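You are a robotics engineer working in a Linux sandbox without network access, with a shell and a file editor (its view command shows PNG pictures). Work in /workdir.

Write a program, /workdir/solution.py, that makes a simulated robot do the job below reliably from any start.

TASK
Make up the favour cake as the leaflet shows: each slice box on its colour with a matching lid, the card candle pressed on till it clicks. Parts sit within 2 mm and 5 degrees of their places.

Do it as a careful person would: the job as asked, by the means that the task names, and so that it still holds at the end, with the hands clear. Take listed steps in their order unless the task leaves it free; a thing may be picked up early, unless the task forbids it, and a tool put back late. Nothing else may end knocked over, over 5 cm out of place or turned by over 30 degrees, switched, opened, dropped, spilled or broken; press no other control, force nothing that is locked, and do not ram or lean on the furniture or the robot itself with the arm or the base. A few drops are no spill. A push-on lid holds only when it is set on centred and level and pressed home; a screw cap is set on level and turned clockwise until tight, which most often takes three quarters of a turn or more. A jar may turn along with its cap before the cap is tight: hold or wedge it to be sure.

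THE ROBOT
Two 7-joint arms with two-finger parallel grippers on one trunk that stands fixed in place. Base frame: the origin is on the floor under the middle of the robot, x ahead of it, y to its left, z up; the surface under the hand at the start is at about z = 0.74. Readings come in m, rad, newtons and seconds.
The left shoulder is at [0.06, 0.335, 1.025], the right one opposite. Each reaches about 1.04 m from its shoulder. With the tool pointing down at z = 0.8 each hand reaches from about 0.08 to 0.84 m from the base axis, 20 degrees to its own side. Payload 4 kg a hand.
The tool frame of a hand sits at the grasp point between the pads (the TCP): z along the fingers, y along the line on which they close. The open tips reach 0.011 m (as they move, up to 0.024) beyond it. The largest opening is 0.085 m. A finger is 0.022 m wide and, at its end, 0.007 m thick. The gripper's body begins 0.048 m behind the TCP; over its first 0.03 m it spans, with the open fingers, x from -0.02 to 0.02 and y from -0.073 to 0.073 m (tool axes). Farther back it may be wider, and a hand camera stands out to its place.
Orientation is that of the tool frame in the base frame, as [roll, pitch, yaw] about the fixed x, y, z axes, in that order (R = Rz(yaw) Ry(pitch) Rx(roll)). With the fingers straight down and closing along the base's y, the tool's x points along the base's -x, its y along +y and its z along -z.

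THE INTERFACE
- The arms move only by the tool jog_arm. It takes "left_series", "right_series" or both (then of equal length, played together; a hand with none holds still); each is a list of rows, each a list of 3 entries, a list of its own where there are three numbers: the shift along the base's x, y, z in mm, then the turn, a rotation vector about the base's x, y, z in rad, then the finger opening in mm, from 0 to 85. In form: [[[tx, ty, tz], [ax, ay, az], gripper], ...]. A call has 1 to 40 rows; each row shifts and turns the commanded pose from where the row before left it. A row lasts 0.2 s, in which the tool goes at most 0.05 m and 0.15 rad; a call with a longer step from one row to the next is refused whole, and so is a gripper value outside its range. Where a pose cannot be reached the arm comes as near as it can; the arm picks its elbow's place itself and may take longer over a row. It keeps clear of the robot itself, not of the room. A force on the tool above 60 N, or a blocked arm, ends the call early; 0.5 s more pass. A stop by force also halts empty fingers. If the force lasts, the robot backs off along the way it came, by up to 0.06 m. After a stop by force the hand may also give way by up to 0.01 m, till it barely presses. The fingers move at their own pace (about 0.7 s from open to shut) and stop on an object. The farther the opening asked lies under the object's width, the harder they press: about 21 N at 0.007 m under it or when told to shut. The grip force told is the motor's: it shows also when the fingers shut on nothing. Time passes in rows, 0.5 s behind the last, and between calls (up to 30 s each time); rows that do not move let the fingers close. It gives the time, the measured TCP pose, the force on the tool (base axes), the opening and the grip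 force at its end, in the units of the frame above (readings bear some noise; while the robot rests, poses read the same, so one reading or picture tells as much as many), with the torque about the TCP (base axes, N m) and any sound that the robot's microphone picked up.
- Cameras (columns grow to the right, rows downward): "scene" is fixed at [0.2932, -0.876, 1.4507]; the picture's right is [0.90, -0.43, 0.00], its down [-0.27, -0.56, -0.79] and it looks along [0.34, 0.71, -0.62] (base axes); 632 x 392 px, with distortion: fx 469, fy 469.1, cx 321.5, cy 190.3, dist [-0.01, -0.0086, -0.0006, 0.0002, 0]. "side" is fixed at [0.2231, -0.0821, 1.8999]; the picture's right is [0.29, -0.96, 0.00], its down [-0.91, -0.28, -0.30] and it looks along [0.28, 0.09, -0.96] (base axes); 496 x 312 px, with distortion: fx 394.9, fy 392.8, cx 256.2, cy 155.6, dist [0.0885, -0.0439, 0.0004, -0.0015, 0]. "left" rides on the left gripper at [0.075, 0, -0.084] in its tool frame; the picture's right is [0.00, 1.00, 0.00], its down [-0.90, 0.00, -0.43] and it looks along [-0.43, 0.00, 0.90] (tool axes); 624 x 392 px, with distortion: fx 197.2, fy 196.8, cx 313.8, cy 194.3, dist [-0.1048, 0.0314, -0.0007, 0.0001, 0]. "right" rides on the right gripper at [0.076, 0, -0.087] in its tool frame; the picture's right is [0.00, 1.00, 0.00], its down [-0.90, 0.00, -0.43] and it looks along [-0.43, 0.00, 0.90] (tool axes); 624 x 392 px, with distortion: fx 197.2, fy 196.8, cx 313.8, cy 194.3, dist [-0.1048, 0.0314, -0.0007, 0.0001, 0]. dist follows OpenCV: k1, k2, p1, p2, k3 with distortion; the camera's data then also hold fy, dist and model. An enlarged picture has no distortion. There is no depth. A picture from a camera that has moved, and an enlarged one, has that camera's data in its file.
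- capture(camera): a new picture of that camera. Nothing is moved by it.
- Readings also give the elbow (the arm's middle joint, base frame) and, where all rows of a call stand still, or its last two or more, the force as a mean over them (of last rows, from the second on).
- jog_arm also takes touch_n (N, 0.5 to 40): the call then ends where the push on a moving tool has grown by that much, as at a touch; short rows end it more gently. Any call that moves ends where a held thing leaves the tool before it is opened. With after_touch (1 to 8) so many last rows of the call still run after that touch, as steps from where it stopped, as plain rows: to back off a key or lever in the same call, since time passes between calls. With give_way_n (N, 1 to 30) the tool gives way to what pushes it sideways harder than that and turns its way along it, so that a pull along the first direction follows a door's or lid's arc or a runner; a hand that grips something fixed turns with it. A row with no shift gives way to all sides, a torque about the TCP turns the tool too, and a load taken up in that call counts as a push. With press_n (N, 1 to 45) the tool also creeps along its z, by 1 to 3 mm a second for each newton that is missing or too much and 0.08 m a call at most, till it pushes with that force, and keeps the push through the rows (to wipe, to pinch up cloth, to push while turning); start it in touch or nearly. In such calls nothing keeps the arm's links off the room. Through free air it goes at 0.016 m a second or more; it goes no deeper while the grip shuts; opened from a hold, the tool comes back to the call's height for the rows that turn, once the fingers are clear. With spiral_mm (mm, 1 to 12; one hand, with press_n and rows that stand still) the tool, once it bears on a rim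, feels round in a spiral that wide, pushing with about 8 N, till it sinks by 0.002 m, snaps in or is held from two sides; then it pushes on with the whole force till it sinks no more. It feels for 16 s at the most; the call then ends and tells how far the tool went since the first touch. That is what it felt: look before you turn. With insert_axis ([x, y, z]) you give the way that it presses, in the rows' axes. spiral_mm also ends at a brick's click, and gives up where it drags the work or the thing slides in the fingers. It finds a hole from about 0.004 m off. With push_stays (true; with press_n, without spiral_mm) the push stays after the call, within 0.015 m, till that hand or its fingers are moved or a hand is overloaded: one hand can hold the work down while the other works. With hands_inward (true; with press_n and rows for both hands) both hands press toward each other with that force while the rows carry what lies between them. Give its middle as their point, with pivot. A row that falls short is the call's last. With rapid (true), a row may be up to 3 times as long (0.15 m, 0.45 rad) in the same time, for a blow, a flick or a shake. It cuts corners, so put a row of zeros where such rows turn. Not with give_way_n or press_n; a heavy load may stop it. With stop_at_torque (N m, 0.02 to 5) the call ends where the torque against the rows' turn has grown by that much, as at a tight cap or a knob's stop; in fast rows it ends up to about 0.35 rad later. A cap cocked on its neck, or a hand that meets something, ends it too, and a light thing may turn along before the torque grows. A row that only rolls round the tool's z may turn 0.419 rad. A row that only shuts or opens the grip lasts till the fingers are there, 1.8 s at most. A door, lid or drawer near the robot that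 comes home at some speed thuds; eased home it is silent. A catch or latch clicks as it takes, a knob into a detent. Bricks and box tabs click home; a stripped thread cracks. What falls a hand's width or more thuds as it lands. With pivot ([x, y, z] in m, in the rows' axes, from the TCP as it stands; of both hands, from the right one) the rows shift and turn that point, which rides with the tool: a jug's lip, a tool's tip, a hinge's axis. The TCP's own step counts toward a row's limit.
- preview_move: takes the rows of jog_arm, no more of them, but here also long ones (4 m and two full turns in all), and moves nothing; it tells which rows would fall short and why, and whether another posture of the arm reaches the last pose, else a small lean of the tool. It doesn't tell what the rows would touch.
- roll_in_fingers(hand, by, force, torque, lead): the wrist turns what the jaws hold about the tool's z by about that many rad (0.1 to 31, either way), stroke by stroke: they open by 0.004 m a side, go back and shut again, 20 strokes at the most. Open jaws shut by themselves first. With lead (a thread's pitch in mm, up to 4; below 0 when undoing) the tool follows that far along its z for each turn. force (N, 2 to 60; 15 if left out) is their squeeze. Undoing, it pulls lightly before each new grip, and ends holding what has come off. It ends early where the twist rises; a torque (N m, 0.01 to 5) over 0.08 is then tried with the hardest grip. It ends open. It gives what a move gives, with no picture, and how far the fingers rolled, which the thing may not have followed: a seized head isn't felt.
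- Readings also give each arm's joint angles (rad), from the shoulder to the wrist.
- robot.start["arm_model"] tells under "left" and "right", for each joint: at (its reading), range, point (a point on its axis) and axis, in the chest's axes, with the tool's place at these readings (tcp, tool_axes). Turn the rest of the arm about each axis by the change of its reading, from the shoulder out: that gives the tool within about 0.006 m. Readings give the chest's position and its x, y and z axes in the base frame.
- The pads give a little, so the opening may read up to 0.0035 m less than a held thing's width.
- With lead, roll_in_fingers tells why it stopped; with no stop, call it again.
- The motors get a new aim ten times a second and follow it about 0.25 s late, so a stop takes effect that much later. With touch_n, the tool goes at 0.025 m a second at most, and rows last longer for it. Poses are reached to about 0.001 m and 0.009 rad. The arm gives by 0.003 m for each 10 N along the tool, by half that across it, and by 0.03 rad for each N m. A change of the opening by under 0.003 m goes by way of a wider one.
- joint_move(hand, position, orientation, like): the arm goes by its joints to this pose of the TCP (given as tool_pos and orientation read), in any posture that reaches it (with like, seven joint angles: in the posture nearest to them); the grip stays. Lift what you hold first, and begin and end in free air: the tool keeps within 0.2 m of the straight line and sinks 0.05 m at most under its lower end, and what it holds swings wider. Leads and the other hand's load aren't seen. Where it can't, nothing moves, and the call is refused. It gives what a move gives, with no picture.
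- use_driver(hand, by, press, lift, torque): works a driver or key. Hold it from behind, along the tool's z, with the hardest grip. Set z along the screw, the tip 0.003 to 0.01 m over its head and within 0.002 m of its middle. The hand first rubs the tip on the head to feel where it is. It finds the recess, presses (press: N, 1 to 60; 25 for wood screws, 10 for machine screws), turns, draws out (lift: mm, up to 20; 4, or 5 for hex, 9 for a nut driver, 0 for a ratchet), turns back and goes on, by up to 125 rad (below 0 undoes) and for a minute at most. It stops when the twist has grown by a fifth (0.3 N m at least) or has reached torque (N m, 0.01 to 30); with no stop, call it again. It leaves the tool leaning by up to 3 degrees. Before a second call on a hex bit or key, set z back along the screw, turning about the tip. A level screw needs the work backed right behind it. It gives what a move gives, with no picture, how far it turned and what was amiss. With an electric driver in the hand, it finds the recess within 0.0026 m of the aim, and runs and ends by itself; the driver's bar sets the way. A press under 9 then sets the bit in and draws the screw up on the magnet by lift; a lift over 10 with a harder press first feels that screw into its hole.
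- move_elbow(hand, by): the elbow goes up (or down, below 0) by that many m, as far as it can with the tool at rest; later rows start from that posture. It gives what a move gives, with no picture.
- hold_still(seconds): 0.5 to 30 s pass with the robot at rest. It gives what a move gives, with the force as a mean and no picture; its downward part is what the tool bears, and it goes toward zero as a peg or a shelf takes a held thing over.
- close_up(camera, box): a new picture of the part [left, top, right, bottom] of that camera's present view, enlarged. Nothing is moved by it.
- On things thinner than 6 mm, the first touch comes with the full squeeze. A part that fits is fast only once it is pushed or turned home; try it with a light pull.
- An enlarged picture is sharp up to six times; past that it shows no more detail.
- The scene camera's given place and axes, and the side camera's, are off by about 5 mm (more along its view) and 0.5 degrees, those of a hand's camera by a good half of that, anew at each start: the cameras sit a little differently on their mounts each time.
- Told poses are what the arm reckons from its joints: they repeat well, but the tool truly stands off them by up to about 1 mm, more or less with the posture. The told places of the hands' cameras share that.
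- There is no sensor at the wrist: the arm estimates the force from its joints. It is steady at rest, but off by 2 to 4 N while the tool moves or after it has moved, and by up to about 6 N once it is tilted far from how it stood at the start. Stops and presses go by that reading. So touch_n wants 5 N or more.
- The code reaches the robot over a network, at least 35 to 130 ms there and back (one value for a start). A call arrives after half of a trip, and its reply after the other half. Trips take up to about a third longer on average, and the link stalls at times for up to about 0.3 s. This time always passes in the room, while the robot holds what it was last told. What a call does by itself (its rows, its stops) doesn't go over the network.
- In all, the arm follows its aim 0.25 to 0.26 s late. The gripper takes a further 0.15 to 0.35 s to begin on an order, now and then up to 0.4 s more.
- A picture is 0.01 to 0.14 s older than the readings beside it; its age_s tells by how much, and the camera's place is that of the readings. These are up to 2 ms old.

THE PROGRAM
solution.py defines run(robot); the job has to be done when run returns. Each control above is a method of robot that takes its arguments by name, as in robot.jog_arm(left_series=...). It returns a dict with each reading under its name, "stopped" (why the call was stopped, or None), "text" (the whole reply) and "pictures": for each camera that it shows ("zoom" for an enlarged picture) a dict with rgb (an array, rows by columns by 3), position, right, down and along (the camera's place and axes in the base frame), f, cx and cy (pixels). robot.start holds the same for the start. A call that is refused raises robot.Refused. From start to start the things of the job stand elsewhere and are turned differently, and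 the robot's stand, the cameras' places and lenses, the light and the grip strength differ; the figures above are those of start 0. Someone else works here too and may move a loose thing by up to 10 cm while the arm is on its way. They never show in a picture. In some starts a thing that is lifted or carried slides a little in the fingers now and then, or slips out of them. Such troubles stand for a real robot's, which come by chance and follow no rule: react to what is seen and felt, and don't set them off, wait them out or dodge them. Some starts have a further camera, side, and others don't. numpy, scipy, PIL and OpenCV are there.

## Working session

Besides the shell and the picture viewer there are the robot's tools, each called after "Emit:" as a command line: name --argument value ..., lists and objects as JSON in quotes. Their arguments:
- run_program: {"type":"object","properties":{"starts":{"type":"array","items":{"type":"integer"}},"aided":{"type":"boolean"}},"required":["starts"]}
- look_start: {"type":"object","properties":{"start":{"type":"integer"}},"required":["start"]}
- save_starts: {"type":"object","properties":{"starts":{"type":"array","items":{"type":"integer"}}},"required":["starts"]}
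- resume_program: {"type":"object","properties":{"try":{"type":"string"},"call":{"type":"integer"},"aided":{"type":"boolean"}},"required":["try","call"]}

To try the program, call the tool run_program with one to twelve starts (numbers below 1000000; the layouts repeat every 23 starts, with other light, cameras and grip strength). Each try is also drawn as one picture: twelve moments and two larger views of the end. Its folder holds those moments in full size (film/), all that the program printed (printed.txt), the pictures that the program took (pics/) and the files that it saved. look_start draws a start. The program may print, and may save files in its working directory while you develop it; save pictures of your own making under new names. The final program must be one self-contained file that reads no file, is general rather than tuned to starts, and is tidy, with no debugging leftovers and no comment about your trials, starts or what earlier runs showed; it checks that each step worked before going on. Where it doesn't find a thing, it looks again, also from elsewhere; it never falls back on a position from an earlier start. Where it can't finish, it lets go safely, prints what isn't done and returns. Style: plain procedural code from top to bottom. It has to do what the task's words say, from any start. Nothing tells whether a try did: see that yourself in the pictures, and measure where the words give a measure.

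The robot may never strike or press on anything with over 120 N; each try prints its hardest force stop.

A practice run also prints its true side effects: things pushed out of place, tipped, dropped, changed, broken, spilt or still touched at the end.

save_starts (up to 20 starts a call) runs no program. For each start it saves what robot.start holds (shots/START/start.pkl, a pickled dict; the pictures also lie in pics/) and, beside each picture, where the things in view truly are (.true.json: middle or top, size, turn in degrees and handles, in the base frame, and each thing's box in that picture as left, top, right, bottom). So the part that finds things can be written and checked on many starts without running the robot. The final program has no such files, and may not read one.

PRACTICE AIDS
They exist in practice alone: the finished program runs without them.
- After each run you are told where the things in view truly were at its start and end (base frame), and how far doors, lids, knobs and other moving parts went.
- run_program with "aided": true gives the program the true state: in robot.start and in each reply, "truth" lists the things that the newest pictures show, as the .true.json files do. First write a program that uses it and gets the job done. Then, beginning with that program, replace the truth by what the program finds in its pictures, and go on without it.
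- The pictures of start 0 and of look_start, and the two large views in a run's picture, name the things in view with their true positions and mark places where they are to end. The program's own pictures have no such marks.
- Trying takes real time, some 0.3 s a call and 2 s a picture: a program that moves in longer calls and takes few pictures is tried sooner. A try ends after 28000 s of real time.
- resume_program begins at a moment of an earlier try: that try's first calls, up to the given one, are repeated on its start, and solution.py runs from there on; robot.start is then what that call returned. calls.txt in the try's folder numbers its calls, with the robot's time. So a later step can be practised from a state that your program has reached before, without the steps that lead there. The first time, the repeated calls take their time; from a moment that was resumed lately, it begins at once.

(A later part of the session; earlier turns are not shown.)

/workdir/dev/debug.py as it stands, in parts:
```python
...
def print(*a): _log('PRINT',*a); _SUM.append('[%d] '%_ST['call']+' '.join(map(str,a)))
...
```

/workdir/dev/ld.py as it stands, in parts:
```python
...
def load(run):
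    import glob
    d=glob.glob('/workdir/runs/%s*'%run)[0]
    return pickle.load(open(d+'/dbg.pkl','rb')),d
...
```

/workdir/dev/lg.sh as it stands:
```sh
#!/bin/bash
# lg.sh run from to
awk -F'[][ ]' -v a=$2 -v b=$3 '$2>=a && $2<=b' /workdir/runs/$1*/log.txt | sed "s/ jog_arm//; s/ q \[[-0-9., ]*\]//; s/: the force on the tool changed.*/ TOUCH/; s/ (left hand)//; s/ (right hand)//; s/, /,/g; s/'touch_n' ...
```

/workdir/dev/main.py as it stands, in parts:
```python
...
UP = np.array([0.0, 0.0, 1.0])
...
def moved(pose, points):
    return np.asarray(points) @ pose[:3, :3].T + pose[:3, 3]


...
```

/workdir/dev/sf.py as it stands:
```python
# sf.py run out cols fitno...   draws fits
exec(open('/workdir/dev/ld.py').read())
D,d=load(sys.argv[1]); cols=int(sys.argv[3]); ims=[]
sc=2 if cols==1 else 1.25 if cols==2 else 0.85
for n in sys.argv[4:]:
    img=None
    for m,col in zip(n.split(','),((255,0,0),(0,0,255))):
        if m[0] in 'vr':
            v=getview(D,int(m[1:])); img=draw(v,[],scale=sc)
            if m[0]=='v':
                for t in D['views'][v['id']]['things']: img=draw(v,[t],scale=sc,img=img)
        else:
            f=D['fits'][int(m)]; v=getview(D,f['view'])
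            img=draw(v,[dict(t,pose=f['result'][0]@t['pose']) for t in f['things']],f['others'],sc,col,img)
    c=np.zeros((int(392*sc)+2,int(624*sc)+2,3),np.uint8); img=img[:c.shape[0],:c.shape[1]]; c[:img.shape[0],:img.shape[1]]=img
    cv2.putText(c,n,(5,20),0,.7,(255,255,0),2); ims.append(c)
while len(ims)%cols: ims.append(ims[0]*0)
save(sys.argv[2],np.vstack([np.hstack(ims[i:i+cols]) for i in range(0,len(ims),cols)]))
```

```bash
cd /workdir && for r in 29 31 36; do grep -E "PLAN|FALLEN" runs/015_start$r/log.txt | tail -4 | cut -c1-220; done
```

```text
[356 737s] FALLEN view 355 missing [] lid ([563.0, -143.0, 762.0], [179.5, -25.7, 58.7])
[356 737s] PLAN yellow lid ([563.0, -143.0, 762.0], [179.5, -25.7, 58.7]) inf None lean False to None
[360 749s] FALLEN view 359 missing [] lid ([563.0, -143.0, 761.9], [179.9, -25.6, 58.6])
[360 749s] PLAN yellow lid ([563.0, -143.0, 761.9], [179.9, -25.6, 58.6]) inf None lean False to None
[354 716s] FALLEN view 353 missing [] lid ([469.2, 68.2, 762.5], [144.6, -18.8, 12.0])
[354 716s] PLAN pink lid ([469.2, 68.2, 762.5], [144.6, -18.8, 12.0]) inf None lean False to None
[358 728s] FALLEN view 357 missing [] lid ([469.4, 68.8, 762.5], [144.6, -18.7, 12.0])
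[358 728s] PLAN pink lid ([469.4, 68.8, 762.5], [144.6, -18.7, 12.0]) inf None lean False to None
[321 669s] FALLEN view 320 missing [] lid ([404.4, -114.3, 767.9], [-179.9, 42.6, -165.9])
[321 669s] PLAN teal lid ([404.4, -114.3, 767.9], [-179.9, 42.6, -165.9]) inf None lean False to None
[325 681s] FALLEN view 324 missing [] lid ([404.7, -114.0, 768.1], [-179.9, 42.7, -165.9])
[325 681s] PLAN teal lid ([404.7, -114.0, 768.1], [-179.9, 42.7, -165.9]) inf None lean False to None
```

```bash
cd /workdir && python3 dev/sf.py 015_start29 a.png 2 r316 r321 r325 v360 && python3 dev/sf.py 015_start31 b.png 2 r357 r358 && python3 dev/sf.py 015_start36 c.png 2 r324 r325 && python3 - <<'E'
import cv2,numpy as np
cv2.imwrite('/workdir/out/d.png',np.vstack([cv2.imread('/workdir/out/%s.png'%n) for n in 'abc']))
E
```

```text
(no output)
```

View /workdir/out/d.png

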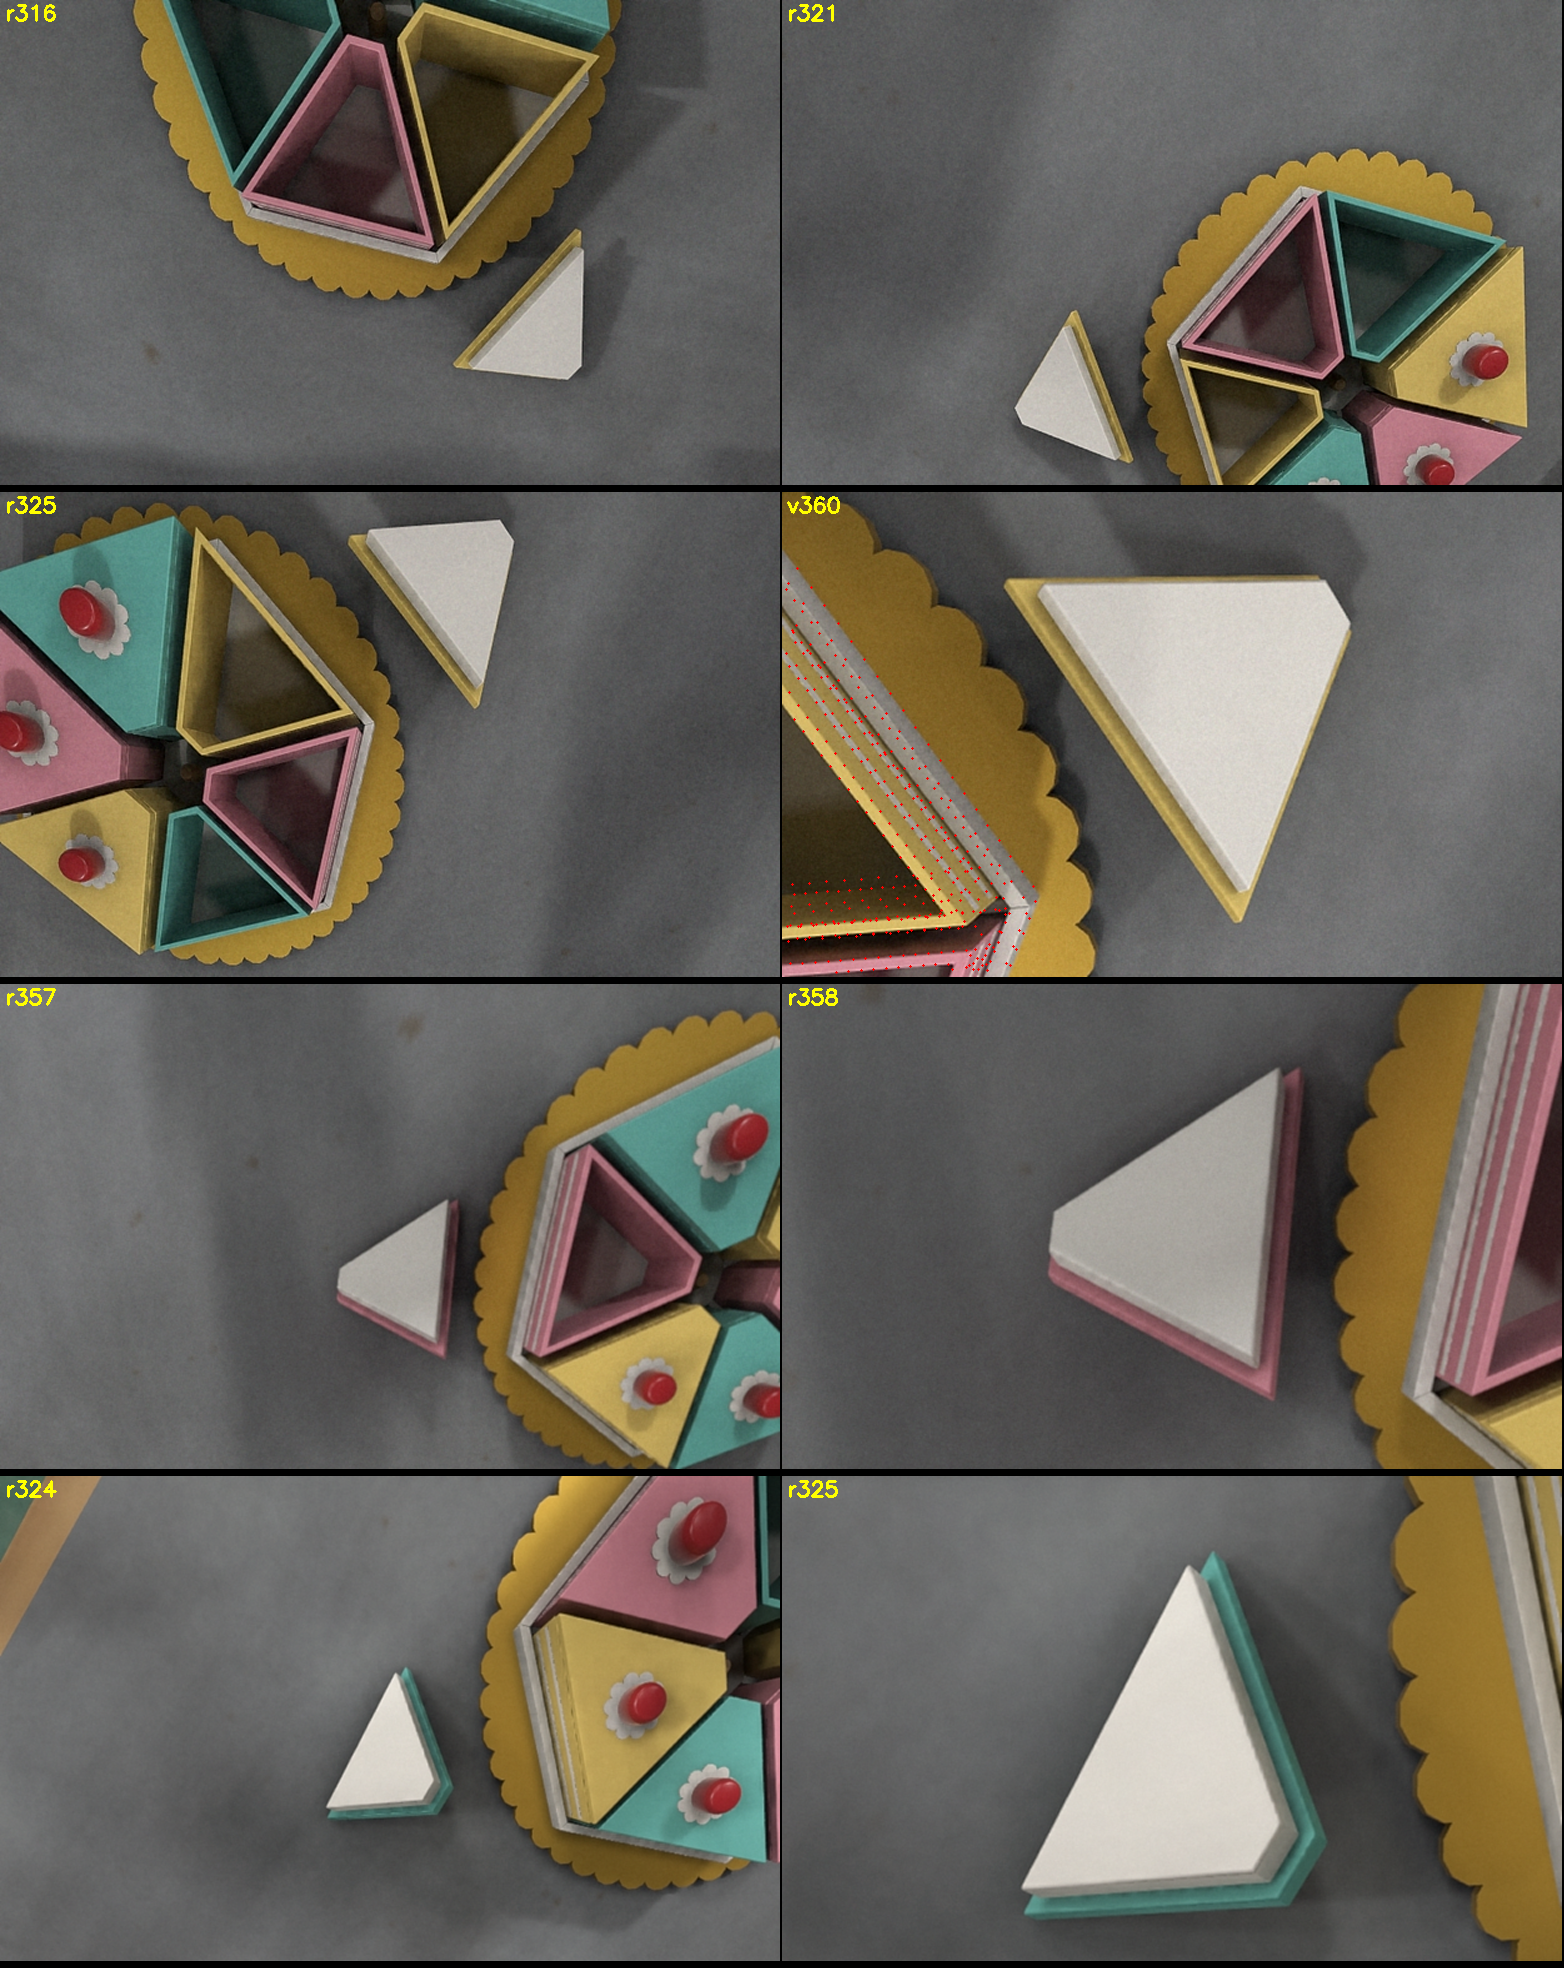

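```bash
cd /workdir && dev/lg.sh 015_start25 355 420 | grep -v "fit#.*board" | cut -c1-190 | head -120
```

```text
[355 756s]   . left 1  [734.0,150.2,826.9] F [0.6,0.7,1.4] w 0.0221 29.8 
[356 758s]   . left 6  [734.7,149.5,846.6] F [0.3,-0.2,-0.4] w 0.0221 29.7 
[357 762s]   . left 18  [606.3,-36.5,948.3] F [0.5,0.7,0.2] w 0.0264 0.1 
[357 762s] TESTDROP candle 12
[358 764s]   . left 1  [606.5,-36.3,948.4] F [0.0,1.0,-0.7] w 0.0 24.1 
[359 765s]   . left 3  [606.7,-36.3,988.0] F [1.3,0.6,-0.6] w 0.0 24.6 
[359 765s] PRINT setback: the candle slipped out of the fingers
[359 765s] FILL ('candle',None)
[360 766s]   . left 5  [557.5,23.4,947.2] F [-0.2,-0.7,0.1] w 0.0851 0.0 
[362 766s]   likeliest 6 candle
[362 766s]   fit#139 candle 1 ([619.7,-13.5,794.6],[61.7,-31.7,-13.4]) share 0.66 moved 0.0
[363 766s]   likeliest 6 candle
[363 766s]   fit#140 candle 1 ([619.8,-13.1,794.8],[66.9,-8.2,-25.7]) share 0.70 moved 0.0
[363 766s]   likeliest 2 candle
[363 766s]   fit#141 candle 1 ([619.9,-13.1,794.8],[66.9,-8.2,-25.7]) share 0.70 moved 0.0
[363 766s] FALLEN view 362 missing [] candle ([619.9,-13.1,794.8],[66.9,-8.2,-25.7])
[363 766s] PLAN candle ([619.9,-13.1,794.8],[66.9,-8.2,-25.7]) 0.67 right lean 8 to None
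[363 766s] PICK candle right ([619.9,-13.1,794.8],[66.9,-8.2,-25.7])
[364 774s]   . left 16  [379.9,560.5,1040.2] F [0.1,-0.1,-0.6] w 0.0851 0.1 
[365 779s]   . right 22  [555.2,-127.7,862.8] F [-2.3,-1.0,1.9] w 0.0403 0.0 
[366 779s]   likeliest 1 None
[366 779s] PRINT setback: the candle is no longer where it was
[366 779s] FILL ('candle',None)
[367 783s]   . right 17  [588.8,54.9,949.5] F [-1.6,1.0,2.2] w 0.0848 0.1 
[369 783s]   likeliest 6 candle
[369 783s]   fit#143 candle 1 ([571.9,-98.9,830.7],[123.0,-51.1,124.0]) share 0.73 moved 0.0
[370 783s]   likeliest 6 candle
[370 783s]   fit#144 candle 1 ([619.4,-13.9,794.6],[66.2,-8.0,-25.8]) share 0.68 moved 0.0
[370 783s]   likeliest 2 candle
[370 783s]   fit#145 candle 1 ([572.1,-98.3,834.1],[125.9,-50.0,121.7]) share 0.74 moved 0.0
[370 783s] FALLEN view 369 missing [] candle ([572.1,-98.3,834.1],[125.9,-50.0,121.7])
[370 783s] PLAN candle ([572.1,-98.3,834.1],[125.9,-50.0,121.7]) 18.63 left lean 75 to ([612.5,-220.0,750.8],[90.0,-55.9,-90.0])
[370 783s] SLOW plan_transfer 10
[370 783s] PICK candle left ([572.1,-98.3,834.1],[125.9,-50.0,121.7])
[371 802s]   . right 18  [379.2,-560.5,1040.2] F [1.0,1.8,3.0] w 0.0848 0.1 
[372 808s]   . left 25  [628.1,-9.1,876.3] F [2.1,-2.7,3.1] w 0.0403 0.1 
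[373 808s]   likeliest 1 candle
[373 808s]   fit#146 candle 1 ([572.6,-96.3,834.3],[126.0,-50.0,121.9]) share 0.69 moved 0.0
[374 809s]   . left 2  [626.0,-10.1,871.9] F [2.6,-1.2,2.8] w 0.0403 0.0 
[375 812s]   . left 13 {t8} [606.9,-39.0,826.4] F [2.3,-1.2,1.7] w 0.0403 0.0 
[376 814s]   . left 1  [607.0,-38.8,826.7] F [3.1,-0.7,1.7] w 0.0221 29.8 
[377 815s]   . left 5  [607.0,-38.7,846.0] F [2.6,-2.4,2.9] w 0.0221 29.7 
[378 822s]   . left 29  [547.7,-219.3,824.6] F [0.5,0.7,-0.1] w 0.0216 30.1 
[379 822s]   fit#147 candle 1 ([612.6,-220.5,805.0],[87.8,-55.9,-88.2]) share 0.69 moved 1.2
[379 822s]   fit#148 candle 1 ([612.5,-220.6,804.5],[87.0,-55.9,-87.6]) share 0.69 moved 1.7
[379 822s]   fit#149 candle 1 ([612.5,-220.6,804.5],[86.9,-55.9,-87.6]) share 0.70 moved 1.8
[379 822s] INHAND change ([-0.8,-0.9,0.1],[-0.8,1.0,0.3])
[380 823s]   . left 2  [547.2,-218.6,819.0] F [-0.7,0.2,-0.1] w 0.0216 30.1 
[381 827s]   . left 14 {t7} [547.7,-219.4,771.9] F [-1.8,2.3,4.3] w 0.0216 29.8 
[382 828s]   . left 1  [547.3,-219.4,771.9] F [-1.5,0.6,-0.7] w 0.0336 0.0 
[383 830s]   . left 5  [534.8,-216.2,812.3] F [0.4,0.6,-0.7] w 0.0336 0.1 
[383 830s] FILL ('candle',None)
[383 830s] PLAN candle ([613.2,-220.5,754.3],[90.8,-55.9,-90.6]) 4.55 left lean 44 to None
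[383 830s] PICK candle left ([613.2,-220.5,754.3],[90.8,-55.9,-90.6])
[384 833s]   . left 14  [483.8,-216.7,818.2] F [-2.1,1.3,-1.4] w 0.0397 0.0 
[385 836s]   . move_elbow left 0 {'by': 0.06781414047431636} [483.9,-216.8,818.6] F [-1.1,0.9,-1.9] w 0.0397 0.0 
[386 836s]   likeliest 1 candle
[386 836s]   fit#150 candle 1 ([611.5,-221.1,753.2],[90.4,-55.9,-90.2]) share 0.75 moved 0.0
[387 838s]   . left 2  [487.3,-217.8,812.6] F [-2.0,1.7,-1.9] w 0.0397 0.0 
[388 841s]   . left 14 {t8} [534.4,-219.5,769.2] F [-2.6,0.7,-1.3] w 0.0397 0.1 
[389 842s]   . left 1  [533.9,-220.0,769.1] F [-2.0,0.6,-1.0] w 0.0221 30.1 
[390 844s]   . left 5  [533.9,-219.8,788.4] F [-1.8,1.0,-1.7] w 0.0221 30.2 
[391 850s]   . left 29  [612.8,-22.8,885.8] F [2.9,-1.8,2.1] w 0.0221 29.6 
[392 852s]   . move_elbow left 0 {'by': 0.02675241566809774} [612.7,-23.0,885.9] F [2.8,-0.7,1.5] w 0.0221 29.7 
[393 852s]   fit#152 candle 1 ([607.0,-37.1,807.9],[1.1,-1.0,31.7]) share 0.79 moved 1.5
[393 852s] INHAND change ([1.3,0.8,-0.2],[0.7,-1.0,0.3])
[394 854s]   . left 4  [613.3,-19.8,886.0] F [3.3,-2.6,3.2] w 0.0221 30.4 
[395 856s]   . left 8 {t8} [613.4,-20.2,858.3] F [2.9,-2.8,2.7] w 0.0221 30.0 !! ["stopped in row 8 TOUCH
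[396 859s]   . left 11  [613.9,-20.4,886.7] F [2.3,-2.6,2.8] w 0.0221 30.0 
[397 859s]   fit#156 candle 1 ([608.3,-36.2,809.0],[0.1,-0.5,31.5]) share 0.76 moved 0.2
[397 859s] INHAND change ([0.1,0.1,-0.0],[0.2,-0.2,-0.0])
[398 862s]   . left 4  [613.7,-19.8,887.1] F [2.9,-2.7,2.2] w 0.0221 29.9 
[399 864s]   . left 9 {t8} [613.7,-19.7,858.1] F [2.5,-2.2,3.7] w 0.0221 30.3 !! ["stopped in row 9 TOUCH
[400 867s]   . left 11  [613.9,-19.6,886.7] F [1.8,-1.3,2.0] w 0.0221 29.2 
[401 867s]   fit#158 candle 1 ([607.6,-36.0,809.1],[0.2,-0.1,31.7]) share 0.73 moved 0.2
[401 867s]   fit#159 candle 1 ([607.6,-36.0,809.0],[0.3,-0.2,31.6]) share 0.75 moved 0.2
[401 867s]   fit#160 candle 1 ([607.6,-36.1,809.1],[0.0,0.1,31.7]) share 0.73 moved 0.2
[401 867s] INHAND change ([-0.1,-0.1,-0.1],[0.1,-0.1,0.0])
[402 870s]   . left 4  [614.0,-19.6,886.8] F [2.1,-1.6,2.3] w 0.0221 30.4 
[403 872s]   . left 8 {t8} [614.1,-19.1,858.0] F [3.6,-1.3,3.8] w 0.0221 30.2 !! ["stopped in row 8 TOUCH
[404 875s]   . left 11  [614.6,-19.0,887.0] F [3.8,-2.4,3.1] w 0.0221 30.1 
[405 875s]   fit#162 candle 1 ([608.4,-35.2,809.2],[0.4,-0.4,31.7]) share 0.76 moved 0.1
[405 875s] INHAND change ([0.1,0.1,-0.1],[0.2,-0.3,-0.0])
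[406 877s]   . left 4  [614.2,-18.8,887.0] F [4.0,-3.2,1.6] w 0.0221 29.8 
[407 879s]   . left 8 {t8} [613.8,-18.9,857.9] F [3.2,-1.9,3.2] w 0.0221 29.6 !! ["stopped in row 8 TOUCH
[408 882s]   . left 11  [614.3,-18.2,887.1] F [3.8,-1.8,1.3] w 0.0221 29.7 
[409 882s]   fit#164 candle 1 ([608.5,-34.0,809.6],[0.4,-0.5,31.7]) share 0.76 moved 1.1
[409 882s] INHAND change ([0.9,0.6,0.1],[0.3,-0.4,0.1])
[410 884s]   . left 4  [613.5,-18.7,886.5] F [2.6,-0.8,2.3] w 0.0221 30.3 
[411 886s]   . left 8 {t8} [614.0,-19.3,857.8] F [2.7,-2.9,3.9] w 0.0221 29.8 !! ["stopped in row 8 TOUCH
[411 886s] PRINT setback: the candle does not go in
[412 892s]   . left 29  [536.0,-219.3,824.0] F [-1.5,1.0,-1.6] w 0.0221 30.3 
[413 892s]   fit#165 candle 1 ([613.0,-220.3,806.3],[89.5,-55.8,-89.5]) share 0.77 moved 0.3
[413 892s] INHAND change ([0.2,0.1,0.2],[-0.1,0.1,0.1])
[414 894s]   . left 2  [535.7,-218.8,818.3] F [-1.5,-0.6,-1.7] w 0.0221 29.9 
[415 897s]   . left 14 {t7} [535.9,-219.4,769.1] F [-0.8,1.2,2.2] w 0.0221 29.9 
[416 898s]   . left 1  [536.0,-219.3,767.0] F [-2.7,0.7,-1.6] w 0.0347 0.0 
[417 900s]   . left 5  [495.9,-216.4,808.4] F [-2.0,1.3,-1.6] w 0.0347 0.1 
[418 902s]   . left 12  [613.6,-30.8,931.7] F [0.9,-0.1,0.6] w 0.0851 0.0 
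[419 902s] FILL ('candle',None)
[419 902s] PLAN candle ([613.2,-220.3,752.4],[90.7,-55.9,-90.4]) 5.3 left lean 48 to None
[419 902s] PICK candle left ([613.2,-220.3,752.4],[90.7,-55.9,-90.4])
[420 910s]   . left 33  [490.5,-217.8,820.0] F [-2.1,0.9,-1.2] w 0.04 0.0 
```

```bash
cd /workdir && python3 dev/sf.py 015_start25 a.png 2 141 145 150 152 r393 r397 && python3 - <<'E'
exec(open('/workdir/dev/ld.py').read())
D,d=load('015_start25')
for i in (363,370,373,379,386,393,397,409):
    t=[t for t in D['views'][i]['truth'] or [] if 'candle' in t['name']]
    c=[x for x in D['views'][i]['things'] if x['kind']=='candle']
    print(i,[{k:v for k,v in x.items() if k in('name','centre','tilt')} for x in t], c and moved(c[0]['pose'],52.5*UP))
E
grep -E "^\[395" runs/015_start25/log.txt
```

```text
363 [{'name': 'card candle', 'centre': [0.59, -0.064, 0.817], 'tilt': 67}] []
370 [{'name': 'card candle', 'centre': [0.59, -0.064, 0.817], 'tilt': 67}] []
373 [{'name': 'card candle', 'centre': [0.59, -0.064, 0.817], 'tilt': 67}] [595.86 -55.88 814.36]
379 [{'name': 'card candle', 'centre': [0.572, -0.221, 0.803], 'tilt': 92}] [ 560.2  -220.32  806.12]
386 [{'name': 'card candle', 'centre': [0.572, -0.221, 0.751], 'tilt': 90}] [ 560.69 -220.54  753.84]
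393 [{'name': 'card candle', 'centre': [0.606, -0.039, 0.848], 'tilt': 180}] [606.46 -38.77 860.62]
397 [{'name': 'card candle', 'centre': [0.608, -0.038, 0.849], 'tilt': 179}] [607.95 -36.44 861.57]
409 [{'name': 'card candle', 'centre': [0.608, -0.036, 0.85], 'tilt': 179}] [607.93 -35.07 861.97]
[395 856s]   . jog_arm left 8 {'touch_n': 8} [613.4, -20.2, 858.3] F [2.9, -2.8, 2.7] w 0.0221 30.0 q [0.974, -0.543, 1.234, -1.234] !! ["stopped in row 8 (left hand): the force on the tool changed by as much as was asked; the commanded pose now lies on the row's line, as far along as the tool got"]
```

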